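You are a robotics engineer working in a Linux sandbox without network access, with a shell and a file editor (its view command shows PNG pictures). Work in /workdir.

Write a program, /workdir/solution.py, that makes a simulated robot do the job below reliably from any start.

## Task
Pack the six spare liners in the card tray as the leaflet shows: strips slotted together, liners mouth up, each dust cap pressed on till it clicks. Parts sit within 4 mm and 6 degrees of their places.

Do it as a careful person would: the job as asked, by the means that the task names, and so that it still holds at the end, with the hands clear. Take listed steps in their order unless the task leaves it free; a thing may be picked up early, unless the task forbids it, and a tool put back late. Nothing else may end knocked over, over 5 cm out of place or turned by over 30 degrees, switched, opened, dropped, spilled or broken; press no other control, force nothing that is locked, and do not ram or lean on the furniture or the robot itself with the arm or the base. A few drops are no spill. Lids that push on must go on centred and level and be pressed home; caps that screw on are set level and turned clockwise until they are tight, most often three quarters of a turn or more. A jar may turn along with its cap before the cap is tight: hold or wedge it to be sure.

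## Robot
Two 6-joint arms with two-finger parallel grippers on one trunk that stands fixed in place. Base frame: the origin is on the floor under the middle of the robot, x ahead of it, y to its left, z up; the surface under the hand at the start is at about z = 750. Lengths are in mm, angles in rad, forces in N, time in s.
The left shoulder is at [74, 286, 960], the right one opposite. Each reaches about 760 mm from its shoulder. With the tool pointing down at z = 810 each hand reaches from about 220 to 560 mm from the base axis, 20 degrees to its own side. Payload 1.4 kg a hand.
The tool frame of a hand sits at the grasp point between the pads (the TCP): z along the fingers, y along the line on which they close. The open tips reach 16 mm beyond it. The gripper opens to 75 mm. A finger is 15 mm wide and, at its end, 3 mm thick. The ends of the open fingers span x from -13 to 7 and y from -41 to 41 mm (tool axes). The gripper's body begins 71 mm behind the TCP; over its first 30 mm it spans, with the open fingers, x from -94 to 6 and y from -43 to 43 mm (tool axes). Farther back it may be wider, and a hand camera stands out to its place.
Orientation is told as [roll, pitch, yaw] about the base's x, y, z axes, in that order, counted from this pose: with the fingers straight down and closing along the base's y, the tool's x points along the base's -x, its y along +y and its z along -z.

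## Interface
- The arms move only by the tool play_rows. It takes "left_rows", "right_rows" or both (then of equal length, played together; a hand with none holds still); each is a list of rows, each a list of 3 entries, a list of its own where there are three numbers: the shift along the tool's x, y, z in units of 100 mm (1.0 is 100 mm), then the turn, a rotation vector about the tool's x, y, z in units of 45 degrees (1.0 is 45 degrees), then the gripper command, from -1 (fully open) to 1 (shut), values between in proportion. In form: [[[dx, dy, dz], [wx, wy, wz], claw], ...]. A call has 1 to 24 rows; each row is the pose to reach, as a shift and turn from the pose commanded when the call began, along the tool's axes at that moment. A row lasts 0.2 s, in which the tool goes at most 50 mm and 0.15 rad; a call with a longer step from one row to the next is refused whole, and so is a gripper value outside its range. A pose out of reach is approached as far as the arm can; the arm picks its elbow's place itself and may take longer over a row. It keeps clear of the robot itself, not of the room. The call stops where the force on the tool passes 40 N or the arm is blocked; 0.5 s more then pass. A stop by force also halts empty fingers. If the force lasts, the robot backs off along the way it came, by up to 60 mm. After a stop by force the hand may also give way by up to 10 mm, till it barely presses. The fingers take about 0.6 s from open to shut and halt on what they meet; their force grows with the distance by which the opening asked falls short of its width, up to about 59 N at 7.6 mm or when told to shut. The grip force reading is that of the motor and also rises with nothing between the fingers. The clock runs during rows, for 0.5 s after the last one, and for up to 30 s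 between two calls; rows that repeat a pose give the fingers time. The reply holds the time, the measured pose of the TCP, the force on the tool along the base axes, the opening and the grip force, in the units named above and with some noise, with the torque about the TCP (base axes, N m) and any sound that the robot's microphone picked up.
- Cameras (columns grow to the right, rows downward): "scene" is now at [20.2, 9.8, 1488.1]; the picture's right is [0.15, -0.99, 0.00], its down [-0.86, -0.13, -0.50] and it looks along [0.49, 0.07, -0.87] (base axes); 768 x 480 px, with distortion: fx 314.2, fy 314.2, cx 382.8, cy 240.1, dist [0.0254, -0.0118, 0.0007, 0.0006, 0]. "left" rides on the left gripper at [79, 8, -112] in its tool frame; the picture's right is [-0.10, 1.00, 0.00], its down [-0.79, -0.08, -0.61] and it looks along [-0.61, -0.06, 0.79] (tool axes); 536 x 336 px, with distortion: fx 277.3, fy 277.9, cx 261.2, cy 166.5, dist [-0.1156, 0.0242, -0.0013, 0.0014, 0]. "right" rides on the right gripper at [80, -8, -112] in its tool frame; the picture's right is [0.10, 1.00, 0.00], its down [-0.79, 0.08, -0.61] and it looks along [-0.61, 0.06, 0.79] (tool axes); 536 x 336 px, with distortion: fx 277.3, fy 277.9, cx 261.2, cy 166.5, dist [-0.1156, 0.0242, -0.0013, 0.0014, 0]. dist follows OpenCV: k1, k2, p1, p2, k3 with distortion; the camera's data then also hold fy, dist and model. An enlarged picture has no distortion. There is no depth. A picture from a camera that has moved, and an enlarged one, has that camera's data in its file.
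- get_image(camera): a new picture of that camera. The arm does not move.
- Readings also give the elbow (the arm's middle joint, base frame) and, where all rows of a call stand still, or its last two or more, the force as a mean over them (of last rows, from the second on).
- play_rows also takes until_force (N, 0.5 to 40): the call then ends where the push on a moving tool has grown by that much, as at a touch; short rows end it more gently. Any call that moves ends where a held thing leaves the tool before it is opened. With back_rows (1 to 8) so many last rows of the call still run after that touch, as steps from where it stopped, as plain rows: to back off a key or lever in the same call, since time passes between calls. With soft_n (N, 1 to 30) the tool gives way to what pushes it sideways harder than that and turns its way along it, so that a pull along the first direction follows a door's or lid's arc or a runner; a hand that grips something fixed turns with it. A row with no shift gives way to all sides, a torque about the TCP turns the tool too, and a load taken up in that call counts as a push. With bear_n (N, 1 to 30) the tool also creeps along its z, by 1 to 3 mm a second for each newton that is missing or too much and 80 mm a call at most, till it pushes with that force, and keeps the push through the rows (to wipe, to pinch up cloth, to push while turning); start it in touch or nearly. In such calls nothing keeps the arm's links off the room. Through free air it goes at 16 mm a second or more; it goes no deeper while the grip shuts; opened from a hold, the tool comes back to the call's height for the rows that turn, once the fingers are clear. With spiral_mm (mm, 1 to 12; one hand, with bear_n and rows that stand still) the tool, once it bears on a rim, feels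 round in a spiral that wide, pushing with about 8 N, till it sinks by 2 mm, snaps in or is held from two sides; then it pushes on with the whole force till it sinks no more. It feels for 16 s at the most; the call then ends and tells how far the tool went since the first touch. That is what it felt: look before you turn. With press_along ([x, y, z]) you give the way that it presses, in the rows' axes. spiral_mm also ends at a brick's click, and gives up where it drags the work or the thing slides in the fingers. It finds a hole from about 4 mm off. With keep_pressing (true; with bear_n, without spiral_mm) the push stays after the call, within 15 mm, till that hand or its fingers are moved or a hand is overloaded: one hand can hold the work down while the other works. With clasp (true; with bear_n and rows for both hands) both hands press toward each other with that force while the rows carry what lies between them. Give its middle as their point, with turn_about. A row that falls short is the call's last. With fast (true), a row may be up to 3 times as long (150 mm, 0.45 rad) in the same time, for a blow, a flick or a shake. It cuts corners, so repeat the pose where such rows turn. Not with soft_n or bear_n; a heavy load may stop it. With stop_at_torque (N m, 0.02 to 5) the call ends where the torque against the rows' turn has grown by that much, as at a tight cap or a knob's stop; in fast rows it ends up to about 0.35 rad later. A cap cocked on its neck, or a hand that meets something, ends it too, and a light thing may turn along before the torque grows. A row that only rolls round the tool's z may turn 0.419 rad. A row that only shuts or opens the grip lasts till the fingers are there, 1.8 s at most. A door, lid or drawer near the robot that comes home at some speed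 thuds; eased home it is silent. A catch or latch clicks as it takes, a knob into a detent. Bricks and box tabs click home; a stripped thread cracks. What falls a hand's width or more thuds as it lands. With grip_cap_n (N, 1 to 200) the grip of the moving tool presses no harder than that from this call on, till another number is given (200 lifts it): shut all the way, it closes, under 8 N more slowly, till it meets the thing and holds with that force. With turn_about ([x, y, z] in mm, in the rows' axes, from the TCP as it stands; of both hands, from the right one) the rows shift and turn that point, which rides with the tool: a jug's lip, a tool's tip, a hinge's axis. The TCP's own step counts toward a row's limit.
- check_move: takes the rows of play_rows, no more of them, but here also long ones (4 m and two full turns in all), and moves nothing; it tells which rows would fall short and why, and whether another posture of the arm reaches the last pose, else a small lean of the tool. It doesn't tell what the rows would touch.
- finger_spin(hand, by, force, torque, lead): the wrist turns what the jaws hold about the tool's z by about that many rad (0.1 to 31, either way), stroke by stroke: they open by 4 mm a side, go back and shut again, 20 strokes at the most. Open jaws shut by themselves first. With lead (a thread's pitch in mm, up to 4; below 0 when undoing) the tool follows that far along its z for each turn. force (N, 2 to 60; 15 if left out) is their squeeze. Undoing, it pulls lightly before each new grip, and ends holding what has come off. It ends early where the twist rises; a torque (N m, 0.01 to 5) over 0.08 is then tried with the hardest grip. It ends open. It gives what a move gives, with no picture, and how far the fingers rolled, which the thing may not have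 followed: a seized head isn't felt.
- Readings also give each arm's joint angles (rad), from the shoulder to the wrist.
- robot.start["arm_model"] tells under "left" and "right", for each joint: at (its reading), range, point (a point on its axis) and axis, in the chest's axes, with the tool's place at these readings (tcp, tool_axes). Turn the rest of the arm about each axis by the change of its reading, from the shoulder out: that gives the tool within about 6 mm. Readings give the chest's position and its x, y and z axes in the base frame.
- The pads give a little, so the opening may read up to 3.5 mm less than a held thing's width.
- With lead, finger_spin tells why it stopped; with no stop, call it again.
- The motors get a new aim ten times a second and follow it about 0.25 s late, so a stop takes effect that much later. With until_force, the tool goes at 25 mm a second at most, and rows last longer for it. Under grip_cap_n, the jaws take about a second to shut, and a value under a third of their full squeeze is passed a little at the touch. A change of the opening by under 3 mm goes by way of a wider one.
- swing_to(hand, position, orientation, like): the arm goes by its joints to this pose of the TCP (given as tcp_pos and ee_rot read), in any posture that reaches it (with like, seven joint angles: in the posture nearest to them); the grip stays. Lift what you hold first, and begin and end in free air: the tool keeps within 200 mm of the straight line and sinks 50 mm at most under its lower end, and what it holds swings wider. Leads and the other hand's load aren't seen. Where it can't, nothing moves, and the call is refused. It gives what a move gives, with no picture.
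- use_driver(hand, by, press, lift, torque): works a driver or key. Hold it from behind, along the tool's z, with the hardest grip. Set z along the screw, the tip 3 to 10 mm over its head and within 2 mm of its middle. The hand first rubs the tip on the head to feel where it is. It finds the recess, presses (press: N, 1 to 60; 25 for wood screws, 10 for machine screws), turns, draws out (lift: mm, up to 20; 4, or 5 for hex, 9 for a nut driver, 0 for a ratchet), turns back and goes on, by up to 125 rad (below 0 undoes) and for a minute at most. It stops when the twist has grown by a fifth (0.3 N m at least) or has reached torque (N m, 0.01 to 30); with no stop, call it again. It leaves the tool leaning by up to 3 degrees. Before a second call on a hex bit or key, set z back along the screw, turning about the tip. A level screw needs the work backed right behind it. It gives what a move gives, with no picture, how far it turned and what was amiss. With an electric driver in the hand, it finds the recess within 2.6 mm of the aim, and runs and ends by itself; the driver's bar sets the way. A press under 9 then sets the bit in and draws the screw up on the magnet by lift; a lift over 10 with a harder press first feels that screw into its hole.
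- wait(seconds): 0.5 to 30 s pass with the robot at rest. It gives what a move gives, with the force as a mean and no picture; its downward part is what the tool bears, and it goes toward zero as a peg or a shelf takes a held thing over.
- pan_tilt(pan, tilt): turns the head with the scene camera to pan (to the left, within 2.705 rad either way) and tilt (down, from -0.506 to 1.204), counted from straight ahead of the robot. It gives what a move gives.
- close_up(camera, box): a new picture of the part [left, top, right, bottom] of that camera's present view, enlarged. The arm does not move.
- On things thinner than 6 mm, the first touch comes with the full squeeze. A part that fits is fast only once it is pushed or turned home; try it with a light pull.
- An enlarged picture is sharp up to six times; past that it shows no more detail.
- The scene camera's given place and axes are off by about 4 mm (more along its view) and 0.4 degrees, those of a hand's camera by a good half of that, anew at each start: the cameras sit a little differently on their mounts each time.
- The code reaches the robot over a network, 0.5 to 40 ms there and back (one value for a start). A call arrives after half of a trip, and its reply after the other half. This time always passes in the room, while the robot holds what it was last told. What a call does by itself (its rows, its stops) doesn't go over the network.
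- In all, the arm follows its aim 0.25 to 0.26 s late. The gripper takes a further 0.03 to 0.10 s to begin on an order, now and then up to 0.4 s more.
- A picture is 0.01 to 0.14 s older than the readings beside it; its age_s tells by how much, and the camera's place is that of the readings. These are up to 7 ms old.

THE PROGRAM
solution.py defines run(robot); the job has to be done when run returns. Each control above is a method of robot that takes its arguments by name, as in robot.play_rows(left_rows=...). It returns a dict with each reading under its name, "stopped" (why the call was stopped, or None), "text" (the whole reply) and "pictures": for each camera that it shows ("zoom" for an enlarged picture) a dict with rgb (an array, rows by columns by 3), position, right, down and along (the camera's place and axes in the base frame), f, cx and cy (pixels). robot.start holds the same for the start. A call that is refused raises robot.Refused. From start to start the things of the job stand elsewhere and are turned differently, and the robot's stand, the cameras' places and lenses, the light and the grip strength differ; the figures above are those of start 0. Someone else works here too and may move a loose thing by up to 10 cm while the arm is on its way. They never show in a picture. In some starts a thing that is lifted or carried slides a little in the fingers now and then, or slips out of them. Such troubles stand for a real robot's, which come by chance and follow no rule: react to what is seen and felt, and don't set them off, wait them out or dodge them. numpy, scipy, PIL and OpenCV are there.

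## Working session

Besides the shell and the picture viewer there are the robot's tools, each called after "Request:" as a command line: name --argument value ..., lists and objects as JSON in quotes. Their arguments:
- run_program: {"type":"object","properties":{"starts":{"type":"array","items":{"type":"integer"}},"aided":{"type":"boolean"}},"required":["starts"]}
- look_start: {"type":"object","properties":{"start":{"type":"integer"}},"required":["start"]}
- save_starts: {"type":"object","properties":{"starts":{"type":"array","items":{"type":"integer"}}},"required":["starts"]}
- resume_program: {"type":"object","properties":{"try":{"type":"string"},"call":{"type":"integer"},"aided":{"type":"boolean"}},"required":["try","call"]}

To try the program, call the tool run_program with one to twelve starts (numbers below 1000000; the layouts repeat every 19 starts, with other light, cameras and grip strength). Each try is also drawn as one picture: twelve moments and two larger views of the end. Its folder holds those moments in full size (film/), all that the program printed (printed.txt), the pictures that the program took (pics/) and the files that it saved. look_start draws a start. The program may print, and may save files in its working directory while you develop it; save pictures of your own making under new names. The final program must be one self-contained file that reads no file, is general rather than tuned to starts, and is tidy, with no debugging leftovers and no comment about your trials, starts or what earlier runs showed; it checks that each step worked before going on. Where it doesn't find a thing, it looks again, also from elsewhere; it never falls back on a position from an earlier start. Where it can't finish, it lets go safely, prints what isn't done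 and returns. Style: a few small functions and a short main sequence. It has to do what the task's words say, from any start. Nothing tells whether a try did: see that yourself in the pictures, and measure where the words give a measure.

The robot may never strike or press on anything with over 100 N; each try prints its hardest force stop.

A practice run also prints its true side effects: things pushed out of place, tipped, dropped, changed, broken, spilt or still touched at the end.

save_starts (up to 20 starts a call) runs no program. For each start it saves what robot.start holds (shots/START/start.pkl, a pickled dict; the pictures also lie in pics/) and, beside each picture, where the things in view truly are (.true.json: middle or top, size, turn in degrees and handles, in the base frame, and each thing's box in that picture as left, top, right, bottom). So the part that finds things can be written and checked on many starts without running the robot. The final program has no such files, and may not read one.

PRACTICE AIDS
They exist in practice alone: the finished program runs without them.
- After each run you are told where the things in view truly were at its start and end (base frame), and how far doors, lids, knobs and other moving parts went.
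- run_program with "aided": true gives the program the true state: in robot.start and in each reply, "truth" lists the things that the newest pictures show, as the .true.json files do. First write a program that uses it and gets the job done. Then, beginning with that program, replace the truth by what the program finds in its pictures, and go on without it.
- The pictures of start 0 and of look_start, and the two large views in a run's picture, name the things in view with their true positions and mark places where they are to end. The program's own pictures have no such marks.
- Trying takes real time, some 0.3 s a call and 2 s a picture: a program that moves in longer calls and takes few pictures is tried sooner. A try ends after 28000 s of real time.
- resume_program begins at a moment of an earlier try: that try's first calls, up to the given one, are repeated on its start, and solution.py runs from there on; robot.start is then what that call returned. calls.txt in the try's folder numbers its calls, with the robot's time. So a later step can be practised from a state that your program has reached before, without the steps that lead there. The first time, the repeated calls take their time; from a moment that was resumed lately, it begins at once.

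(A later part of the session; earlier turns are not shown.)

```bash
cd /workdir && cat src/g_cell.py src/h_strips.py harness.py build.py dev.py
```

```text
# ---------------------------------------------------------------- the workplace

def note(*a, **k):
    pass


# Where the parts belong, in the tray's frame and in the leaflet's order.
CELLS = [shift(x * CELL, y * CELL / 2, CARD) for x in (-1, 0, 1) for y in (-1, 1)]
SEATS = {"long strip": [shift(0, 0, CARD)],
         "short strip": [shift(x * CELL / 2, 0, CARD) @ turn(Z, 90 * DEG) for x in (1, -1)],
         "liner": CELLS,
         "cap": [at @ shift(0, 0, LINER_HEIGHT - CAP_DEPTH) for at in CELLS]}
BOTH_WAYS = turn(Z, np.array([0, np.pi]))
WORK_AREA = np.array([(200, 680, 0), (280, 680, 125), (820, 680, 125), (190, -560, 0), (800, -450, 0)]) + BENCH * Z


class Cell:
    """The robot and what it knows of the things on the bench."""

    def __init__(self, robot):
        self.robot = robot
        self.arms = [Arm(robot, "left"), Arm(robot, "right")]
        self.head = self.tray = self.holder = self.rack = None
        self.fixed = [Thing("trunk", shift(0, 0, BENCH)), Thing("clutter", shift(800, -560, BENCH))]
        self.loose, self.packed = [], []       # packed things have their pose in the tray's frame

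    @property
    def contents(self):
        return [Thing(thing.kind, self.tray.pose @ thing.pose) for thing in self.packed]

    def things(self, but=None):
        return [thing for thing in self.fixed + self.loose + [self.tray] + self.contents if thing is not but]

    def free_seats(self, kind):
        return [seat for seat in SEATS[kind] if not any(thing.pose is seat for thing in self.packed)]

    # ---- moving about

    def park(self, arm):
        if np.abs(arm.joints - arm.parked).max() > 0.15:
            arm.follow(plan_route(arm, arm.parked, self.things()))

    def travel(self, arm, joints):
        """Parks the other arm and takes this one to a posture, the last stretch after a fresh reading."""
        self.park(self.arms[arm is self.arms[0]])
        route = np.vstack([arm.joints, plan_route(arm, joints, self.things())])
        route = np.vstack([np.linspace(a, b, 30) for a, b in zip(route, route[1:])])
        remaining = row_count(arm.frames(route[::-1])[-1], 1.0)[::-1]
        if remaining[0] > 120:
            arm.follow(route[remaining > 40])
            route = route[remaining <= 40]
        arm.follow(route, 20)

    # ---- looking with the head

    def head_view(self, picture):
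        """A view from the head, blind where the arms are."""
        view = View(picture, self.head.pose)
        for arm in self.arms:
            centres, radii = arm_spheres(arm, arm.joints, arm.width)
            for pixel, size in zip(view.project(centres), (radii + 7) * view.focal[0] / length(centres - view.eye)):
                cv2.circle(view.blind, tuple(pixel.astype(int).tolist()), int(size), 1, -1)
        return view

    def enlarge(self, box):
        return self.robot.close_up(camera="scene", box=[float(edge) for edge in box])["pictures"]["zoom"]

    def head_look(self, points):
        return self.head_view(self.enlarge(self.head.box_around(points)))

    def overview(self):
        """The whole bench, joined from six enlarged pictures."""
        full = np.array(self.head.rgb.shape[1::-1])
        pixels = np.clip(self.head.project(WORK_AREA), 1, full - 1)
        size = full * (np.ptp(pixels, axis=0) / full / [3, 2]).max() * 1.06
        low, high = np.minimum(pixels.min(0), full - size - 1), np.maximum(pixels.max(0) - size, 0)
        corners = np.stack(grid(np.linspace(low[0], high[0], 3), (low[1], high[1])), -1)
        return mosaic([self.enlarge(np.r_[corner, corner + size]) for corner in corners])

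    def first_survey(self):
        """Swings the arms aside and finds everything."""
        for arm in self.arms:
            arm.follow([np.r_[arm.joints[0], arm.parked[1:]], arm.parked])
        self.robot.pan_tilt(pan=0.12, tilt=0.95)
        picture = self.robot.get_image(camera="scene")["pictures"]["scene"]
        self.head = View(picture, camera_pose(picture))
        overview = self.overview()
        rough = find_fixture(self.head_view(overview), "tray")
        height = Fit(self.head_look(rough.hull(20)), rough, spread(8, 8, 10, 0.3, 0.3, 2)).pose[2, 3]
        self.head = View(picture, shift(0, 0, BENCH - height) @ self.head.pose)
        view = self.head_view(overview)
        self.tray, self.holder, self.rack, leaflet = (find_fixture(view, kind) for kind in ("tray", "holder", "rack", "leaflet"))
        self.fixed += [self.holder, self.rack, leaflet]
        self.loose = [Thing(kind, self.holder.pose @ slot) for kind, slot in HOLDER_SLOTS]
        self.take_stock(view)

    def survey(self):
        """Parks the arms and finds the loose things anew."""
        for arm in self.arms:
            self.park(arm)
        view = self.head_view(self.overview())
        if not self.track_tray(view):
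            self.tray.pose = nearest_turn(find_fixture(view, "tray").pose, self.tray.pose)
        self.take_stock(view)

    def track_tray(self, view=None):
        """Follows a small shift of the tray; False if the head doesn't see it there."""
        view = view or self.head_look(self.tray.hull(30))
        others = self.things(but=self.tray) + [arm.load for arm in self.arms if arm.held]
        fit = Fit(view, self.tray, spread(6, 6, 0.1, 0.05, 0.05, 3), others)
        note("headtray", view, fit, self.tray, others)
        if fit.support < 0.6 or fit.count < 50:
            return False
        self.tray.pose = levelled(fit.pose, BENCH)
        return True

    def take_stock(self, view):
        """Finds the liners and caps, and keeps in mind those that are now hidden."""
        before, self.loose = self.loose, [thing for thing in self.loose if thing.kind in STRIP_LENGTH]
        for liner in find_upright_liners(view, self.things()):
            lip = view.project(carry(liner.pose, LINER_HEIGHT * Z))
            raised = view.on_plane(lip, BENCH + PLATE + LINER_HEIGHT) - LINER_HEIGHT * Z
            if length(carry(self.rack.pose, RINGS + PLATE * Z) - raised).min() < 20:
                liner.pose = shift(raised)
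            if length(origin(self.tray.pose @ np.array(CELLS)) - raised).min() > 35:
                self.loose.append(liner)
            self.packed += [Thing("liner", seat) for seat in self.free_seats("liner") if length(origin(self.tray.pose @ seat) - raised) < 12]
        self.loose += find_caps(view, self.things())
        self.loose += find_fallen_liners(view, self.things(), self.missing("liner"))
        hidden = view.covered(self.things(), 8)
        for thing in before:
            unseen = all(length(origin(other.pose - thing.pose)) > 30 for other in self.loose if other.kind == thing.kind)
            if self.missing(thing.kind) > 0 and unseen and sample(hidden, view.project(thing.hull(0).mean(0))):
                self.loose.append(thing)
        note("stock", view, self)

    def missing(self, kind):
        known = self.loose + self.packed + [arm.held for arm in self.arms if arm.held]
        return len(SEATS[kind]) - sum(thing.kind == kind for thing in known)

    # ---- looking with the hands

    def calibrate(self, arm):
        """Learns the errors of an arm's readings from views of the tray."""
        for joints in viewpoints(arm, carry(self.tray.pose, 40 * Z), self.things(), 7):
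            self.travel(arm, joints)
            view = arm.look()
            fit = Fit(view, self.tray, 2 * arm.doubt(view, self.tray.pose), self.things(but=self.tray))
            note("cal", view, fit, self.tray)
            if fit.support > 0.6:
                arm.learn(view, fit, self.tray.pose)
        if len(arm.sightings) < 4:
            raise Trouble(f"the {arm.side} hand's camera did not find the tray")

    def see_tray(self, arm, view=None):
        """The tray's pose as this hand now sees it."""
        view = view or arm.look()
        others = self.things(but=self.tray) + ([arm.load] if arm.held else [])
        for play in (3, 12):
            fit = Fit(view, self.tray, 2 * arm.doubt(view, self.tray.pose) + spread(play, play, 1, 0.2, 0.2, play / 2), others)
            note("tray", view, fit, self.tray, others)
            if fit.support > 0.65 and fit.count > 40:
                self.tray.pose = levelled(fit.pose, BENCH)
                return fit.pose
        raise Trouble("the tray is not where it was")

    def see(self, arm, thing):
        """A thing's pose as this hand now sees it."""
        if thing is self.tray:
            return self.see_tray(arm)
        view = arm.look(None if thing.kind in STRIP_LENGTH else thing.hull(25))
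        view = view.yellowness() if thing.kind == "cap" else view
        play = spread(5, 5, 1, 0.5, 0.1, 0.5) if tilt(thing.pose) < 10 * DEG else spread(2, 2, 2, 2, 0.5, 0)
        fit = Fit(view, thing, arm.doubt(view, thing.pose) + play, self.things(but=thing))
        note("see", view, fit, thing, self.things(but=thing))
        if fit.support < 0.5 or fit.count < 20:
            raise Trouble(f"a {thing.kind} is not where it was")
        return fit.pose

    def study(self, arm, liner):
        """Settles how a fallen liner lies, from several views of the hand."""
        middle, views = liner.hull(0).mean(0), []
        for joints in viewpoints(arm, middle, self.things(), 3):
            self.travel(arm, joints)
            views.append(arm.look(liner.hull(50)))
        if views:
            pose, score = fit_fallen_liner(views, self.things(but=liner), middle)
            note("study", views, pose, score)
            if score < 0.6:
                raise Trouble("a fallen liner is not where it was")
            liner.pose = pose


def nearest_turn(pose, like):
    """The pose or its half turn, whichever is nearer to another."""
    return pose @ BOTH_WAYS[int(pose[:3, 0] @ like[:3, 0] < 0)]


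# ---------------------------------------------------------------- choosing what to carry where

REGRIP = 2.0       # the cost of setting a thing down on the way


def stances(kind, pose):
    """All poses in which a part looks the same as in this one."""
    return pose @ (BOTH_WAYS if kind in STRIP_LENGTH else turn(Z, SPINS))


def direct_carry(cell, thing, place, others):
    arms = [arm for arm in cell.arms if arm.held is thing] or cell.arms
    return cheapest(plan_carry(arm, thing, others, stances(thing.kind, place)) for arm in arms)


def free_spots(others, radius, count):
    """Places on the bench that are well apart and have the most room around them, at least this radius."""
    spots = np.stack(grid(np.arange(270, 540, 20), np.arange(-330, 540, 20), [BENCH]), -1)
    room = np.min([thing.distance(spots + 10 * Z) for thing in others], 0)
    order = np.argsort(length(spots[:, :2] - [370, 100]) / 8 - np.minimum(room, radius + 60))
    spots, chosen = spots[order[room[order] > radius]], []
    while len(spots) and len(chosen) < count:
        chosen.append(spots[0])
        spots = spots[length(spots - spots[0]) > 85]
    return chosen


def staged_carry(cell, thing, place, others):
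    """The cheapest way to set a thing down on the bench where it can be gripped better."""
    arms = [arm for arm in cell.arms if arm.held is thing] or cell.arms
    stops = []
    for spot in free_spots(others, 50, 7):
        onward = direct_carry(cell, Thing(thing.kind, shift(spot)), place, others).cost
        stops += [(pose, REGRIP + onward) for pose in stances(thing.kind, shift(spot))]
    for spot, bearing in itertools.product(free_spots(others, 80, 4) if thing.kind == "liner" else [], SPINS[::2]):
        lying = Thing("liner", resting(spot[0], spot[1], bearing, np.pi / 2))
        grips = usable_grips(cell.arms[int(spot[1] < 0)], lying, others)
        stops.append((lying.pose, 2 * REGRIP + grips.cost[grips.holding[:, 2, 2] < -0.5].min(initial=np.inf)))
    poses, costs = (np.array([stop[i] for stop in stops if stop[1] < np.inf]) for i in (0, 1))
    return cheapest(plan_carry(arm, thing, others, poses, costs) for arm in arms)


def choose_carry(cell, things, place):
    """The carry that best brings one of the things toward a place. Far liners go first, while the hand has room to lean."""
    def urgency(plan):
        return plan.cost - (origin(plan.thing.pose)[0] / 200 if plan.thing and plan.thing.kind == "liner" else 0)

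    best = min((direct_carry(cell, thing, place, cell.things(but=thing)) for thing in things), key=urgency)
    if best.cost > REGRIP + 1 and things[0].kind not in STRIP_LENGTH:
        for thing in sorted(things, key=lambda thing: origin(thing.pose)[0]):
            staged = staged_carry(cell, thing, place, cell.things(but=thing))
            if staged.cost < np.inf:
                return cheapest([best, staged])
    return best


def plan_drag(cell, goal):
    """The cheapest way to slide the tray to a pose."""
    plans, others = [], cell.things(but=cell.tray)
    way = between(cell.tray.pose, goal, np.linspace(0.2, 1, 5))
    for arm in cell.arms:
        grips = usable_grips(arm, cell.tray, others)
        for grip, cost in zip(grips.closing, grips.cost):
            joints = arm.joints_for(np.vstack([way @ grip, [goal @ grip @ shift(0, 0, -HANDLING["tray"].back)]]), 0.06)
            room = clearance(arm, joints, cell.fixed + cell.loose, HANDLING["tray"].release).min()
            plans.append(Carry(cost + strain(joints).max() + crowding(room, 20), arm, cell.tray, grip, grip, goal))
    return cheapest(plans)


def drag_for_strips(cell):
    """A drag of the tray to where the strips are much easier to put in, if there is one."""
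    x, y, yaw = grid(np.arange(-120, 31, 15), np.arange(-135, 61, 15), np.arange(-30, 31, 10) * DEG)
    goals = shift(x, y, 0) @ cell.tray.pose @ turn(Z, yaw)
    effort = np.hypot(x, y) / 200 + np.abs(yaw) / 2
    cost = effort + 0.7 * (effort > 0)
    arm = cell.arms[int(cell.holder.pose[1, 3] < 0)]
    for strip in (thing for thing in cell.loose if thing.kind in STRIP_LENGTH):
        grips = usable_grips(arm, strip, cell.things(but=strip))
        holds, first = np.unique(grips.holding[:60].round(6), axis=0, return_index=True)
        for seat in SEATS[strip.kind]:
            tools = (goals @ seat)[:, None, None] @ BOTH_WAYS[:, None] @ holds
            joints = arm.joints_for(np.array([tools, shift(0, 0, HANDLING[strip.kind].drop) @ tools]), 0.06)
            cost += (2 * strain(joints).max(0) + grips.cost[first]).min((1, 2), initial=50) / len(SEATS[strip.kind])
    rim, others = Thing("tray", np.eye(4)).spheres(), cell.fixed + cell.loose
    for i in np.argsort(cost):
        if effort[i] == 0:
            break
        way = carry(between(cell.tray.pose, goals[i], np.linspace(0, 1, 9)), rim[:, :3])
        rooms = np.array([room_around(way, rim[:, 3], [other]) for other in others])
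        if (rooms >= np.minimum(rooms[:, :1] - 0.5, 12)).all():
            plan = plan_drag(cell, goals[i])
            if plan.cost < 3:
                return plan
    return NO_CARRY


# ---------------------------------------------------------------- the strips

STRIP_PLACES = [("long strip", shift(0, 0, CARD))] + [("short strip", shift(x * CELL / 2, 0, CARD) @ turn(Z, 90 * DEG)) for x in (1, -1)]
BOTH_WAYS = turn(Z, np.array([0, np.pi]))
RIM = TRAY_HEIGHT - CARD       # how far a strip sinks from the tray's rim to its floor


def inspect_strip(cell, arm, place):
    """Shows the strip's face to the head, above the tray, to learn how it sits in the fingers."""
    yaw, rise = grid(np.arange(-80, 81, 10) * DEG, (95, 130))
    poses = cell.tray.pose @ place @ shift(0, 0, rise) @ turn(Z, yaw)
    joints = arm.joints_for(poses @ inverse(arm.held.pose), 0.08)
    scores = np.where(clearance(arm, joints, cell.things(), arm.width, arm.held) > 15, -0.15 * np.abs(yaw) - rise / 500, -np.inf)
    for i in np.flatnonzero(scores > -np.inf):
        eye = carry(inverse(poses[i]), cell.head.eye)
        rays = unit(carry(poses[i], strip_outline(arm.held.kind, eye)[:, :3]) - cell.head.eye)
        centres, radii = arm_spheres(arm, joints[i], arm.width)
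        free = (length(np.cross(rays[:, None], centres - cell.head.eye)) > radii + 7).all(1)
        scores[i] += free.mean() + 2 * min(abs(unit(eye)[1]), 0.35)
    if scores.max() == -np.inf:
        raise Trouble("there is no room to look at the strip")
    cell.travel(arm, joints[scores.argmax()])
    view = arm.look()
    tray_near = cell.see_tray(arm, view)
    strip = arm.load
    head = cell.head_look(np.vstack([strip.hull(15), cell.tray.hull(10)]))
    tray_far = Fit(head, cell.tray, spread(3, 3, 1, 0.3, 0.3, 1), cell.things(but=cell.tray) + [strip])
    strip_far = Fit(head, strip, transfer(spread(4, 2, 4, 0.7, 4, 0.7), inverse(arm.held.pose)))
    note("far tray", head, tray_far, cell.tray, [strip]); note("far strip", head, strip_far, strip)
    strip.pose = tray_near @ inverse(tray_far.pose) @ strip_far.pose
    # The pads fix the strip's plane; only its place within that plane is taken from the head's view.
    found = as_step(inverse(arm.load.pose) @ strip.pose)
    weight = np.linalg.inv(np.linalg.inv(strip_far.information + 1e-6 * np.eye(6)) + spread(0.5, 0.5, 0.5, 0.2, 0.2, 0.2))
    strip.pose = arm.load.pose @ nudge(np.linalg.solve(weight + np.linalg.inv(spread(9, 0.7, 9, 0.3, 9, 0.3)), weight @ found))
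    near = Fit(view, strip, transfer(spread(0.2, 1.5, 0.2, 0.4, 0.1, 0.4), inverse(arm.held.pose)))
    note("found", found * [1, 1, 1, 57, 57, 57]); note("near strip", view, near, arm.load)
    arm.held.pose = inverse(arm.pose) @ near.pose


def strip_at(half, ahead, near_height, far_height):
    """A strip's pose over its grooves, from the heights of its near corner (at +x) and its far one."""
    return shift(ahead, 0, (near_height + far_height) / 2) @ turn(Y, (far_height - near_height) / (2 * half))


def find_grooves(cell, arm, place):
    """Rubs first one bottom corner and then the other over the rim until both have dropped into their grooves."""
    half = STRIP_LENGTH[arm.held.kind] / 2 - 3
    corners, grip = np.array([X, -X]) * half, inverse(arm.held.pose)
    rubs = [0, 0]
    while max(rubs) < 5:
        rim = cell.see_tray(arm) @ place @ shift(0, 0, RIM)
        _, aside, heights = carry(inverse(rim) @ arm.load.pose, corners).T
        note("ends", rubs, _[0] - half, aside, heights)
        inside = (heights < -3.5) & (np.abs(aside) < 2)
        if inside.all():
            return True
        end = int(inside[0])
        if heights[end] < -5:
            return False
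        if heights[end] > 14:
            arm.line_to(rim @ strip_at(half, 0, 8, 18) @ grip, 6, touching=True)
            continue
        level = min(heights[end], 0) - 0.5
        arm.line_to(rim @ (strip_at(half, 3, -11, level) if end else strip_at(half, 0, level, 10)) @ grip, 2, touching=True)
        point, pivot = carry(arm.held.pose, corners[[end, 1 - end]])
        arm.rub(point, pivot, rim[:3, 1] * (7 + 2 * rubs[end]) * (-1) ** rubs[end], 3 + rubs[end])
        rubs[end] += 1
    return False
"""dev helpers used inside runs"""
import sys,os,pickle,time,traceback; sys.path.insert(0,'/workdir')
import prog; from prog import *
from dev import draw
np.set_printoptions(precision=1,suppress=True,linewidth=190)
def log(*a):
    with open('log.txt','a') as f: print(*a,file=f)
def st(p):
    s=as_step(p); return np.r_[s[:3],s[3:]/DEG].round(2).tolist()
KIND={'brown card tray':'tray','long card strip':'long strip','short card strip':'short strip','spare glass liner':'liner','yellow dust cap':'cap'}
def truth_things(T):
    return [Thing(KIND[t['name']],shift(t['centre'][0],t['centre'][1],t['foot_top_z'][0])@turn(Z,t['yaw']*DEG)) for t in T if t['name'] in KIND]
def brief(T,name): return [(t['centre'],t['yaw'],t['tilt']) for t in T if name in t['name']]
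N=[0]
def keep(name,view,things=(),others=(),**k):
    N[0]+=1; os.makedirs('k',exist_ok=True); f=f'k/{N[0]:03d}_{name}'
    im=view.rgb[...,::-1].copy(); im[cv2.morphologyEx(view.blind,cv2.MORPH_GRADIENT,np.ones((2,2),np.uint8))>0]=(255,255,0)
    for t in things: draw(im,view,t,others=[o for o in others if o is not t])
    cv2.imwrite(f+'.jpg',im,[1,92])
    pickle.dump(dict(pic=dict(rgb=view.rgb,f=view.focal[0],cx=view.centre[0],cy=view.centre[1]),pose=view.pose,blind=np.packbits(view.blind),tool=getattr(view,'tool',None),joints=getattr(view,'joints',None),things=things,others=others,**k),open(f+'.pkl','wb'))
    return f
def scene_zoom(robot,p,w=150):
    pic=robot.get_image(camera='scene')['pictures']['scene'] if not hasattr(scene_zoom,'v') else None
    if pic: scene_zoom.v=View(pic,camera_pose(pic))
    u,v=scene_zoom.v.project(p); h=w*480/768
    return robot.close_up(camera='scene',box=[u-w/2,v-h/2,u+w/2,v+h/2])

def fmt(x):
    if isinstance(x,np.ndarray): return str(x.round(1).tolist()).replace(',','')
    if isinstance(x,(float,np.floating)): return f'{x:.2f}'
    return str(x)
def note(tag,*a):
    if a and isinstance(a[0],View):
        v,f,t=a[:3]; o=a[3] if len(a)>3 else ()
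        n=keep(tag.replace(' ','_'),v,[Thing(t.kind,f.pose)],o,prior=t.pose)
        log(f'  [{n[2:]}]',fmt(np.array(st(inverse(t.pose)@f.pose))),f'{f.support:.2f} {f.count}')
    else: log(tag,*map(fmt,a))
prog.note=note
def truth(cell,*names,p=None):
    r=cell.robot.close_up(camera='scene',box=cell.head.box_around(cell.tray.hull(70) if p is None else p)); z=r['pictures']['zoom']; n=keep('truth',View(z,camera_pose(z)))
    log(f'  [{n[2:]}]',*[str(brief(r.get('truth',[]),n)).replace('.0','').replace(',','') for n in names])
def setup(robot,sides=(0,1)):
    cell=Cell(robot)
    for a in cell.arms: a.follow([np.r_[a.joints[0],a.parked[1:]],a.parked])
    robot.pan_tilt(pan=0.0,tilt=0.95)
    r=robot.get_image(camera='scene'); things=truth_things(r['truth']); cell.tray=tray=[t for t in things if t.kind=='tray'][0]; p=r['pictures']['scene']; cell.head=View(p,camera_pose(p))
    f=Fit(cell.head_look(tray.hull(20)),tray,FLAT); tray.pose=shift(origin(tray.pose))@turn(Z,heading(f.pose[:3,0]))
    cell.head=View(p,shift(origin(tray.pose-f.pose))@camera_pose(p)); cell.loose=[t for t in things if t is not tray]
    S=sorted([t for t in things if 'strip' in t.kind],key=lambda t:-t.pose[0,3]); cell.holder=Thing('holder',S[1].pose@shift(0,0,-6)); cell.fixed=[cell.holder]
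    for i in sides: cell.calibrate(cell.arms[i])
    return cell
def save_state(name,cell,**k):
    robot=cell.robot
    for o in [cell]+cell.arms: o.robot=None
    pickle.dump((cell,k),open(name+'.pkl','wb'))
    for o in [cell]+cell.arms: o.robot=robot
    r=robot.wait(seconds=0.5); log('STATE',name,r['time'])
def load_state(f,robot):
    cell,k=pickle.load(open(f,'rb'))
    for o in [cell]+cell.arms: o.robot=robot
    return cell,k
_play=Arm.play
def play(self,commands,**o):
    r=_play(self,commands,**o)
    with open('plays.pkl','ab') as f: pickle.dump(dict(side=self.side,t=r['time'],q=self.joints,lead=self.lead,F=self.force,T=r[self.side+'_ft_torque'],w=self.width,o=o,stopped=r['stopped'],text=r['text']),f)
    return r
Arm.play=play
def extra(r):
    return ' | '.join(l for l in r['text'].split('\n') if not any(l.startswith(k) for k in ('time','left','right','chest','head')))[:300]
def head_tray(cell):
    v=cell.head_look(cell.tray.hull(25)); o=cell.things(but=cell.tray)+[a.load for a in cell.arms if a.held]
    f=Fit(v,cell.tray,spread(6,6,.1,.05,.05,3),o); note('headtray',v,f,cell.tray,o); cell.tray.pose=levelled(f.pose,BENCH)
import glob
s=''.join(open(f).read() for f in sorted(glob.glob('/workdir/src/*.py')))
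open('/workdir/prog.py','w').write(s)
import sys,glob,json,pickle,time; sys.path.insert(0,'/workdir')
import prog; from prog import *; from mont import mont
np.set_printoptions(precision=1,suppress=True,linewidth=190)
def pic(f):
    p=json.load(open(f[:-4]+'.json')); p['rgb']=cv2.imread(f)[...,::-1].copy(); return p
def survey_data(s):
    d=glob.glob(f'/workdir/runs/00[45]_start{s}')[0]
    t=[pic(f) for f in sorted(glob.glob(d+'/pics/*zoom.png'))[:6]]
    return View(mosaic(t),camera_pose(t[0])),pickle.load(open(d+'/truth.pkl','rb'))
def draw(im,view,thing,col=(255,0,255),others=(),outline=None,k=1):
    e=visible_outline(view,thing,others,outline)
    if len(e):
        for u in view.project(carry(thing.pose,e[:,:3])): cv2.circle(im,tuple(((np.clip(u,-999,9999)+.5)*k*16-8).astype(int)),12,col,-1,cv2.LINE_AA,4)
def rect(v,o,ex,ey,w,h,s,gain=1.3):
    A,B=np.meshgrid(np.arange(-w*s,w*s)/s,np.arange(-h*s,h*s)/s)
    im=np.clip(sample(v.rgb,v.project(np.array(o)+A[...,None]*np.array(ex)+B[...,None]*np.array(ey)))[...,::-1]*float(gain),0,255).astype(np.uint8).copy()
    for x in range(-w//10*10,w,10):
        for y in range(-h//10*10,h,10): cv2.circle(im,(int((x+w)*s),int((y+h)*s)),4 if x==y==0 else 2 if x%50==0 and y%50==0 else 0,(255,0,255),-1)
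    return im
SURV=(2,4,5,7,9,10,11,12,14,15,17,18)
def plays(d):
    out=[]
    with open(d+'/plays.pkl','rb') as f:
        while True:
            try: out.append(pickle.load(f))
            except EOFError: return out
def kept(f):
    d=pickle.load(open(f,'rb')); v=View(d['pic'],d['pose']); v.blind=np.unpackbits(d['blind'])[:v.blind.size].reshape(v.blind.shape); v.tool,v.joints=d['tool'],d['joints']; return v,d
from layouts import layout
def surveys():
    for f in sorted(glob.glob('/workdir/runs/*/survey.pkl')):
        m,p,_=pickle.load(open(f,'rb')); yield int(f.split('start')[1].split('/')[0]),View(m,p)
    for s in (10,11,12,14,15,17,18): yield s,survey_data(s)[0]
```

```bash
cd /workdir && cat src/c_vision.py src/d_survey.py plan_test.py
```

```text
# ---------------------------------------------------------------- pictures

EDGE_BINS = 16


class View:
    """A picture with the pose and the lens of its camera."""

    def __init__(self, picture, pose):
        self.rgb, self.pose, self.eye = picture["rgb"], pose, origin(pose)
        self.focal = np.array([picture["f"], picture.get("fy", picture["f"])])
        self.centre = np.array([picture["cx"], picture["cy"]])
        self.dist = np.array(picture.get("dist", np.zeros(5)), float)
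        self.smooth = cv2.GaussianBlur(self.rgb.astype(np.float32), (0, 0), 1.0)
        self.blind = np.zeros(self.rgb.shape[:2], np.uint8)
        self._edge_maps = None

    def project(self, points):
        local = (np.asarray(points, float) - self.eye) @ self.pose[:3, :3]
        depth = np.maximum(local[..., 2], 1.0)
        x, y = local[..., 0] / depth, local[..., 1] / depth
        k1, k2, p1, p2, k3 = self.dist
        r = np.minimum(x * x + y * y, 4.0)
        gain = 1 + r * (k1 + r * (k2 + r * k3))
        bent = [x * gain + 2 * p1 * x * y + p2 * (r + 2 * x * x), y * gain + 2 * p2 * x * y + p1 * (r + 2 * y * y)]
        return np.stack(bent, -1) * self.focal + self.centre

    def on_plane(self, pixels, height):
        """Where the rays of pixels meet a level plane."""
        flat = ((np.asarray(pixels, float) - self.centre) / self.focal).reshape(-1, 1, 2)
        flat = cv2.undistortPoints(flat, np.eye(3), self.dist)[:, 0]
        rays = np.c_[flat, np.ones(len(flat))] @ self.pose[:3, :3].T
        return (self.eye + rays * (height - self.eye[2]) / rays[:, 2:]).reshape(np.shape(pixels)[:-1] + (3,))

    def box_around(self, points):
        """The part of the picture to enlarge so that it shows the points; all of it if there are none."""
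        size = np.array(self.rgb.shape[1::-1], float)
        pixels = np.array([0 * size, size]) if points is None else np.clip(self.project(points), 0, size)
        half = size / 2 * np.clip((np.ptp(pixels, axis=0) / size).max(), 0.17, 1)
        middle = np.clip((pixels.min(0) + pixels.max(0)) / 2, half, size - half)
        return np.r_[np.maximum(middle - half, 0), np.minimum(middle + half, size)].tolist()

    def shows(self, points):
        return sample(1 - self.blind, self.project(points)) > 0

    def colour(self, name):
        """The mask of one of the colours that the things have."""
        r, g, b = np.moveaxis(self.smooth + 6, -1, 0)
        tests = {"green": lambda: (g > 1.16 * r) & (g > 0.93 * b),
                 "blue": lambda: (b > 1.5 * r) & (b > 1.2 * g),
                 "yellow": lambda: (g > 2.1 * b) & (r > g) & (r > 50),
                 "brown": lambda: (r > 1.12 * g) & (r > 1.35 * b) & (g < 2.1 * b),
                 "grey": lambda: (np.maximum(r, b) < 1.3 * g) & (g < 1.16 * r) & (g < 1.3 * b)}
        return tests[name]().astype(np.float32)

    def yellowness(self):
        """The same view, showing only how yellow each pixel is."""
        r, g, b = np.moveaxis(cv2.GaussianBlur((self.rgb / np.float32(255)) ** 2.2, (0, 0), 1.0), -1, 0)
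        view = copy.copy(self)
        view.smooth, view._edge_maps = np.dstack([700 * np.maximum(np.minimum(r, g) - 2 * b, 0)] * 3), None
        return view

    def covered(self, things, margin):
        """The mask of the pixels that show these things or the robot."""
        mask = self.blind.copy()
        for thing in things:
            hull = thing.hull(margin)
            if ((hull - self.eye) @ self.pose[:3, 2]).min() > 10:
                cv2.fillConvexPoly(mask, cv2.convexHull(self.project(hull).astype(np.int32)), 1)
        return mask

    def edge_maps(self):
        """For each direction of brightening, every pixel's distance to the nearest such edge."""
        if self._edge_maps is None:
            level = np.log(self.smooth + 30)
            dx, dy = cv2.Sobel(level, -1, 1, 0), cv2.Sobel(level, -1, 0, 1)
            best = (dx * dx + dy * dy).argmax(-1)[..., None]
            gx, gy = (np.take_along_axis(d, best, -1)[..., 0] for d in (dx, dy))
            sign = np.where(gx * dx[..., 0] + gy * dy[..., 0] < 0, -1000, 1000)
            floor = max(70, 2200 * np.median(np.hypot(gx, gy)))
            edge = cv2.Canny((gx * sign).astype(np.int16), (gy * sign).astype(np.int16), floor, 1.8 * floor, L2gradient=True)
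            bins = np.arctan2(gy * sign, gx * sign) * EDGE_BINS / (2 * np.pi)
            self._edge_maps = np.empty((EDGE_BINS,) + edge.shape, np.uint8)
            for i in range(EDGE_BINS):
                other = (edge == 0) | (np.abs((bins - i + EDGE_BINS / 2) % EDGE_BINS - EDGE_BINS / 2) > 1)
                self._edge_maps[i] = np.minimum(cv2.distanceTransform(other.astype(np.uint8), cv2.DIST_L2, 3) * 4, 255)
        return self._edge_maps

    def edge_gaps(self, pixels, normals, signed):
        """The distance from each pixel to an edge that runs the expected way."""
        maps = self.edge_maps()
        u = np.clip(pixels[..., 0] + 0.5, 0, maps.shape[2] - 1).astype(int)
        v = np.clip(pixels[..., 1] + 0.5, 0, maps.shape[1] - 1).astype(int)
        bins = np.round(heading(normals) * EDGE_BINS / (2 * np.pi)).astype(int)
        opposite = bins + np.where(signed, 0, EDGE_BINS // 2)
        return np.minimum(maps[bins % EDGE_BINS, v, u], maps[opposite % EDGE_BINS, v, u]) / 4

    def edge_offsets(self, pixels, normals, signed, reach):
        """How far along each normal the edge truly lies, and whether there is one."""
        steps = np.arange(-reach - 0.5, reach + 0.6, 0.125)
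        profile = sample(self.smooth, pixels[:, None] + steps[:, None] * normals[:, None])
        slope, steps = profile[:, 8:] - profile[:, :-8], steps[4:-4]
        strength = length(slope) * ((slope[..., 0] > 0) | ~signed[:, None]) / (profile.mean((1, 2)) + 30)[:, None]
        strength = cv2.GaussianBlur(strength, (0, 1), 3, borderType=cv2.BORDER_REPLICATE)
        peaks = strength[:, 1:-1] * (strength[:, 1:-1] >= np.maximum(strength[:, 2:], strength[:, :-2]))
        best = (peaks * np.exp(-(steps[1:-1] / reach) ** 2)).argmax(1)
        return steps[1:-1][best], peaks[np.arange(len(best)), best] > 0.02


def sample(image, pixels):
    """The image's values at pixels; zero outside of it."""
    flat = np.clip(pixels, -9, 9999).reshape(-1, 2).astype(np.float32)
    padded = np.resize(flat, (len(flat) // 1000 + 1, 1000, 2))
    values = cv2.remap(image, padded, None, cv2.INTER_LINEAR).reshape((-1,) + image.shape[2:])
    return values[:len(flat)].reshape(np.shape(pixels)[:-1] + image.shape[2:])


# ---------------------------------------------------------------- fitting outlines to pictures

def spread(*sigmas):
    """The covariance of a pose from three sigmas in mm and three in degrees."""
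    return np.diag((np.array(sigmas) * [1, 1, 1, DEG, DEG, DEG]) ** 2 + 1e-12)


def transfer(covariance, pose):
    """The covariance of a frame's nudges as nudges of a frame in which the first has this pose."""
    rotation = pose[:3, :3]
    adjoint = np.block([[rotation, np.cross(origin(pose), rotation.T).T], [0 * rotation, rotation]])
    return adjoint @ covariance @ adjoint.T


def visible_outline(view, thing, others=(), outline=None):
    edges = (outline or OUTLINES[thing.kind])(carry(inverse(thing.pose), view.eye))
    points = carry(thing.pose, edges[:, :3])
    seen = view.shows(points)
    for other in others:
        seen &= ~other.hides(view.eye, points, 1.5)
    if thing.kind in ("tray", "holder"):
        seen &= ~thing.hides(view.eye, points, -0.8)
    return edges[seen]


def drawn(view, pose, edges):
    """An outline's pixels, its normals toward the brighter side, and where that side is known."""
    pixels = view.project(carry(pose, edges[..., :3]))
    along, bright = (view.project(carry(pose, edges[..., :3] + 0.2 * edges[..., k:k + 3])) - pixels for k in (3, 6))
    normals = unit(along[..., ::-1] * [1, -1])
    return pixels, normals * np.where((normals * bright).sum(-1) < 0, -1, 1)[..., None], edges[..., 6:].any(-1)


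def pixel_slopes(view, pose, points):
    """How the points' pixels move with each of the six nudges of the pose."""
    pixels = view.project(carry(pose @ nudge(np.vstack([np.zeros(6), np.eye(6) * 1e-4])), points))
    return (pixels[1:] - pixels[0]) * 1e4


def rough_fit(view, pose, edges, covariance):
    """Searches the poses that the covariance allows for the one whose outline lies nearest to edges."""
    random = np.random.default_rng(0)
    root = np.linalg.cholesky(covariance)
    edges = edges[::len(edges) // 130 + 1]
    tries, width = random.normal(size=(3000, 6)), 1.0
    tries[0] = 0
    sway = np.median(length(length(np.tensordot(root.T, pixel_slopes(view, pose, edges[:, :3]), 1)).T))
    _, normals, signed = drawn(view, pose, edges)
    while True:
        limit = np.clip(0.4 * sway * width, 2.5, 12)
        pixels = view.project(carry(pose @ nudge(tries @ root.T), edges[:, :3]))
        cost = np.minimum(view.edge_gaps(pixels, normals, signed) / limit, 1).mean(1) + 0.003 * (tries ** 2).sum(1)
        best = tries[np.argsort(cost)[:30]]
        if sway * width < 1.5:
            return pose @ nudge(root @ best[0])
        width *= 0.6
        fresh = random.multivariate_normal(np.zeros(6), np.cov(best.T) / 2 + np.eye(6) * (0.1 * width) ** 2, 900)
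        tries = np.vstack([best, np.repeat(best, 30, 0) + fresh])


class Fit:
    """A thing's pose from a picture, with its information matrix and the share of its outline that was found."""

    def __init__(self, view, thing, covariance, others=(), outline=None):
        self.pose, self.support, self.count, self.information = thing.pose, 0.0, 0, np.zeros((6, 6))
        edges = visible_outline(view, thing, others, outline)
        if len(edges) >= 12:
            self.pose = rough_fit(view, thing.pose, edges, covariance)
            edges = visible_outline(view, Thing(thing.kind, self.pose), others, outline)
        if len(edges) >= 12:
            for reach in (4, 3, 2.5, 2, 2):
                self.refine(view, edges, thing.pose, np.linalg.inv(covariance), reach)

    def refine(self, view, edges, expected, prior, reach):
        pixels, normals, signed = drawn(view, self.pose, edges)
        offsets, found = view.edge_offsets(pixels, normals, signed, reach)
        slopes = (pixel_slopes(view, self.pose, edges[:, :3]) * normals).sum(-1).T
        drift, step = as_step(inverse(expected) @ self.pose), np.zeros(6)
        for _ in range(4):
            weights = found / (1 + ((offsets - slopes @ step) / (0.25 * reach)) ** 2)
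            self.information = slopes.T @ (slopes * weights[:, None])
            step = np.linalg.solve(self.information + prior, slopes.T @ (weights * offsets) - prior @ drift)
        self.pose = self.pose @ nudge(step)
        self.count = int((found & (np.abs(offsets - slopes @ step) < 1.2)).sum())
        self.support = self.count / len(edges)


# ---------------------------------------------------------------- finding things in a wide view

FLAT = spread(8, 8, 3, 0.3, 0.3, 4)
# For each large thing: its colour, the height at which it has it, and the ways it may be turned.
FIXTURES = {"tray": ("brown", 40, turn(Z, np.arange(0, 180, 5) * DEG)),
            "holder": ("brown", 50, turn(Z, np.arange(-120, -59, 5) * DEG)),
            "rack": ("blue", 25, turn(Z, np.arange(60, 121, 5) * DEG)),
            "leaflet": ("grey", 0, turn(Z, np.arange(-30, 31, 3) * DEG) @ turn(Y, 30 * DEG))}


def camera_pose(picture):
    pose = shift(picture["position"])
    pose[:3, :3] = Rotation.from_matrix(np.array([picture[k] for k in ("right", "down", "along")]).T).as_matrix()
    return pose


def mosaic(tiles):
    """Joins enlarged pictures of one camera into a single picture."""
    focal = min(tile["f"] for tile in tiles)
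    spans = [(np.array([[0, 0], tile["rgb"].shape[1::-1]]) - [tile["cx"], tile["cy"]]) * focal / tile["f"] for tile in tiles]
    low, high = np.min(spans, (0, 1)), np.max(spans, (0, 1))
    rgb = np.zeros((int(high[1] - low[1]), int(high[0] - low[0]), 3), np.uint8)
    for tile, span in zip(tiles, spans):
        warp = np.c_[np.eye(2) * focal / tile["f"], span[0] - low]
        cv2.warpAffine(np.ascontiguousarray(tile["rgb"]), warp, rgb.shape[1::-1], rgb, cv2.INTER_CUBIC, cv2.BORDER_TRANSPARENT)
    return {"rgb": rgb, "f": focal, "cx": -low[0], "cy": -low[1]}


def blobs(mask, least):
    """The pixels of each connected patch of a mask, the largest first."""
    count, labels, stats, _ = cv2.connectedComponentsWithStats(mask.astype(np.uint8))
    large = [i for i in np.argsort(-stats[:, cv2.CC_STAT_AREA]) if i and stats[i, cv2.CC_STAT_AREA] >= least]
    return [np.argwhere(labels == i)[:, ::-1] for i in large]


def opened(mask, size):
    return cv2.morphologyEx(mask, cv2.MORPH_OPEN, cv2.getStructuringElement(cv2.MORPH_ELLIPSE, (size, size)))


def bench_points(height, step):
    """A grid of points over all that the arms can reach."""
    return np.stack(np.meshgrid(np.arange(180, 820, step), np.arange(-620, 740, step), [height], indexing="ij"), -1)[:, :, 0]


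def within_reach(points):
    return (points[..., 0] > 180) & (points[..., 1] > -560) & (np.hypot(points[..., 0] - 60, np.abs(points[..., 1]) - 300) < 780)


def find_fixture(view, kind):
    """The best match for a large thing's outline among the places that have its colour."""
    colour, height, stances = FIXTURES[kind]
    points = bench_points(BENCH + height, 7.0)
    share = cv2.blur(sample(view.colour(colour), view.project(points)), (13, 13))
    places = points[share > 0.3 * share.max()] - Z * height
    matches = []
    for stance in stances:
        edges = OUTLINES[kind](carry(inverse(stance), view.eye - places.mean(0)))
        poses = shift(places) @ stance
        cost = np.minimum(view.edge_gaps(*drawn(view, poses, edges[::len(edges) // 60])), 9).mean(1)
        matches += [(cost[i], poses[i]) for i in np.argsort(cost)[:2]]
    matches.sort(key=lambda match: match[0])
    best = max((Fit(view, Thing(kind, pose), FLAT) for _, pose in matches[:4]), key=lambda fit: fit.count)
    note("fixture", kind, best.support, best.count)
    if best.support < 0.4:
        raise Trouble(f"the {kind} is not in sight")
    best.pose[:3, 3] = view.on_plane(view.project(origin(best.pose)), BENCH)
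    return Thing(kind, best.pose)


def find_caps(view, known):
    """The caps on the bench, also those that are partly hidden."""
    mask = view.colour("yellow") * (1 - view.covered([thing for thing in known if thing.kind in ("leaflet", "liner", "cap")], 1))
    yellow, caps = view.yellowness(), []
    for pixels in blobs(opened(mask, 5), 100)[:12]:
        places = view.on_plane(pixels, BENCH + 0.8 * CAP_HEIGHT)
        for _ in range(3):
            places = places[np.all([cap.distance(places) > 7 for cap in caps] + [within_reach(places)], 0)]
            if len(places) < 100:
                break
            outermost = places[length(places - places.mean(0)).argmax()]
            guess = levelled(shift(places[length(places - outermost) < 48].mean(0)), BENCH)
            ray = np.r_[unit(origin(guess) - view.eye), 0, 0, 0]
            fit = Fit(yellow, Thing("cap", guess), spread(7, 7, 0.5, 0.1, 0.1, 0) + np.outer(ray, ray) * 15 ** 2, known)
            if fit.support < 0.7 or fit.count < 16:
                break
            caps.append(Thing("cap", shift(view.on_plane(view.project(origin(fit.pose)), BENCH))))
    return caps


def strangeness(view, known):
    """For each pixel: -1 on the bare bench, 1 where something unknown hides it, 0 where it is not to be seen."""
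    green, bench = view.colour("green"), 0 * view.blind
    patches = blobs(opened(green, 9), 400)
    if patches:
        cv2.fillConvexPoly(bench, cv2.convexHull(np.vstack(patches)), 1)
    return ((1 - green) * bench * (1 - view.covered(known, 3)) - green).astype(np.float32)


def liner_match(view, strange, poses):
    """How well liners at these poses explain a view. They are mirrors: only what reflects no bench stands out from it."""
    heights, angles = grid(np.r_[1, 3, 7, 12:125:8], np.arange(20) * np.pi / 10)
    radii, above = (np.interp(heights + rise, *PROFILES["liner"].T) for rise in (0, 0.1))
    out = np.stack([np.cos(angles + heights), np.sin(angles + heights), 0 * angles], -1)
    points, normals = out * radii[:, None] + Z * heights[:, None], unit(out - Z * 10 * (above - radii)[:, None])
    eyes = carry(inverse(poses), view.eye)
    rays = unit(points - eyes[:, None])
    facing = np.maximum(-(rays * normals).sum(-1), 0)
    upward = ((rays + 2 * facing[..., None] * normals) * poses[:, None, 2, :3]).sum(-1) > 0
    seen = sample(strange, view.project(carry(poses, points)))
    area = (facing * radii / 7 * np.where(upward, np.minimum(seen, 2 * seen), 0.6 * np.maximum(seen, 0))).mean(1)
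    pixels, across, signed = drawn(view, poses, liner_outline(eyes))
    gaps = view.edge_gaps(pixels, across, signed) * (length(eyes) / view.focal[0])[:, None]
    found = np.maximum(1 - gaps / 2.5, 0) * sample(1 - view.blind, pixels)
    return area + 0.2 * found[:, :72].mean(1) + 0.8 * found[:, 72:].mean(1)


def find_upright_liners(view, known):
    """The standing liners, found by their lips."""
    tops = bench_points(BENCH + LINER_HEIGHT, 2.0)
    grey = cv2.blur(sample(view.colour("grey") * (1 - view.blind), view.project(tops)), (13, 13))
    places = tops[(grey > 0.35) & within_reach(tops)] - Z * LINER_HEIGHT
    rims = np.vstack([circle(radius, LINER_HEIGHT - 2, 0, 14) for radius in (17, 12.5)])
    cost = np.minimum(view.edge_gaps(*drawn(view, shift(places), rims)), 5).mean(1)
    places, strange, liners = places[np.argsort(cost)], strangeness(view, known), []
    for _ in range(14):
        if len(places):
            fit = Fit(view, Thing("liner", shift(places[0])), spread(1.5, 1.5, 0.1, 0.1, 0.1, 0), outline=lip_outline)
            if fit.support > 0.6 and liner_match(view, strange, fit.pose[None]) > 0.45:
                liners.append(Thing("liner", levelled(fit.pose, BENCH)))
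                note("up", liner_match(view, strange, fit.pose[None])[0])
            places = places[length(places - places[0]) > 54]
    return liners


def resting(x, y, bearing, lean):
    """The pose of a liner that touches the bench, from the place of its middle and the way it leans."""
    heights, radii = PROFILES["liner"].T
    rise = (np.multiply.outer(np.cos(lean), LINER_HEIGHT / 2 - heights) + np.multiply.outer(np.sin(lean), radii)).max(-1)
    return shift(x, y, BENCH + rise) @ turn(Z, bearing) @ turn(Y, lean) @ shift(0, 0, -LINER_HEIGHT / 2)


def fit_fallen_liner(views, known, place):
    """The lying or leaning pose near a place that best explains the views, and how well it does."""
    random = np.random.default_rng(0)
    strange, spheres = [strangeness(view, known) for view in views], Thing("liner", np.eye(4)).spheres()
    tries = random.uniform([-45, -45, -np.pi, 0.3], [45, 45, np.pi, 2.4], (5000, 4)) + np.r_[place[:2], 0, 0]
    for width in 0.75 ** np.arange(9):
        tries[:, 3] = np.clip(tries[:, 3], 0, np.pi / 2)
        poses = resting(*tries.T)
        room = room_around(carry(poses, spheres[:, :3])[:, :, None], spheres[:, 3:], known)
        scores = np.mean([liner_match(view, odd, poses) for view, odd in zip(views, strange)], 0)
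        scores += np.minimum(room.min(1) + 6, 0) / 30 + np.where(tries[:, 3] == np.pi / 2, 0.05, -np.maximum(room[:, 2:].min(1) - 25, 0) / 60)
        best = tries[np.argsort(-scores)[:40]]
        tries = np.vstack([best, np.repeat(best, 20, 0) + random.normal(size=(800, 4)) * [7, 7, 0.2, 0.2] * width])
    return resting(*best[0]), scores.max()


def find_fallen_liners(view, known, count):
    """Up to so many lying or leaning liners, where something unknown hides the bench."""
    liners, grey = [], view.colour("grey")
    for carton in blobs(opened(view.colour("brown"), 9), 6000):
        cv2.fillConvexPoly(grey, cv2.convexHull(carton), 0)
    for _ in range(count):
        patches = blobs(opened(strangeness(view, known + liners), 15) > 0, 500)
        places = [view.on_plane(pixels.mean(0), BENCH + 40) for pixels in patches if sample(grey, pixels).mean() > 0.3]
        fits = [fit_fallen_liner([view], known + liners, place) for place in [p for p in places if within_reach(p)][:3]]
        pose, score = max(fits, key=lambda fit: fit[1], default=(None, 0))
        note("fallen", *[(f[1],*f[0][:2,3].round()) for f in fits])
        if score < 0.7:
            break
        liners.append(Thing("liner", pose))
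    return liners
from dev import *
from harness import truth_things
from multiprocessing import Pool
import types
S=[s%19 for s,_ in surveys()][:17]; KN=dict(zip([0,1,2,3,4,5,6,7,8,9,10,11,12,14,15,17,18],pickle.load(open('v/known.pkl','rb'))))
BEAR={(2,375):-173,(5,630):4,(7,624):-48,(10,550):-75,(10,432):-91,(11,638):2,(12,700):0,(15,301):180,(17,504):88,(18,357):172}
def make(s):
    cell=Cell(types.SimpleNamespace(start=pickle.load(open(f'shots/{s}/start.pkl','rb'))))
    T=[t for t in layout(s) if truth_things([t])]; things=truth_things(T)
    for t,th in zip(T,things):
        if t['tilt']>8: th.pose=resting(*t['centre'][:2],BEAR[s,t['centre'][0]]*DEG,t['tilt']*DEG)
    cell.tray=[t for t in things if t.kind=='tray'][0]; cell.loose=[t for t in things if t is not cell.tray]
    S=sorted([t for t in things if 'strip' in t.kind],key=lambda t:-t.pose[0,3]); cell.holder=Thing('holder',S[1].pose@shift(0,0,-6)); cell.fixed+=[cell.holder]
    for k in KN.get(s,[0,0])[2:4]: k.pose[2,3]=BENCH; cell.fixed.append(k)
    for a in cell.arms: a.joints=a.parked.copy()
    return cell
def pit(T): return round(np.arccos(-T[2,2])/DEG)
def one(s):
    cell=make(s); o=f'{s}:'; t0=time.process_time(); home=cell.tray.pose
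    d=drag_for_strips(cell)
    if d.arm: o+=f' DRAG{d.arm.side[0]}{d.cost:.1f}{origin(d.place-home)[:2].astype(int).tolist()}{as_step(inverse(home)@d.place)[5]/DEG:.0f}'; cell.tray.pose=d.place
    for kind in SEATS:
        if kind=='liner' and d.arm:
            b=plan_drag(cell,between(home,cell.tray.pose,min(.5,25/(1+length(origin(d.place-home)))))); o+=f' BACK{b.cost:.1f}'; cell.tray.pose=b.place if b.arm else home
        o+=' |'
        for _ in range(12):
            if not cell.free_seats(kind): break
            base=cell.arms[kind!='liner'].base
            seat=max(cell.free_seats(kind),key=lambda s:length(origin(cell.tray.pose@s)-base)); place=cell.tray.pose@seat
            p=choose_carry(cell,[t for t in cell.loose if t.kind==kind],place)
            if not p.arm: o+=f' NONE{[origin(t.pose)[:2].round().tolist() for t in cell.loose if t.kind==kind]}'; break
            o+=f' {p.arm.side[0]}{p.cost:.1f}/{pit(p.holding)}'+('f' if tilt(p.thing.pose)>.2 else '')
            if length(origin(p.place-place))<1: cell.loose.remove(p.thing); cell.packed.append(Thing(kind,seat))
            else:
                o+=f'>{"L" if tilt(p.place)>1 else ""}{p.place[0,3]:.0f},{p.place[1,3]:.0f}'; p.thing.pose=p.place
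    return o+f' {time.process_time()-t0:.0f}s'
if __name__=='__main__':
    with Pool(2) as p:
        for r in p.imap(one,[int(a) for a in sys.argv[1:]] or range(19)): print(r,flush=True)
```

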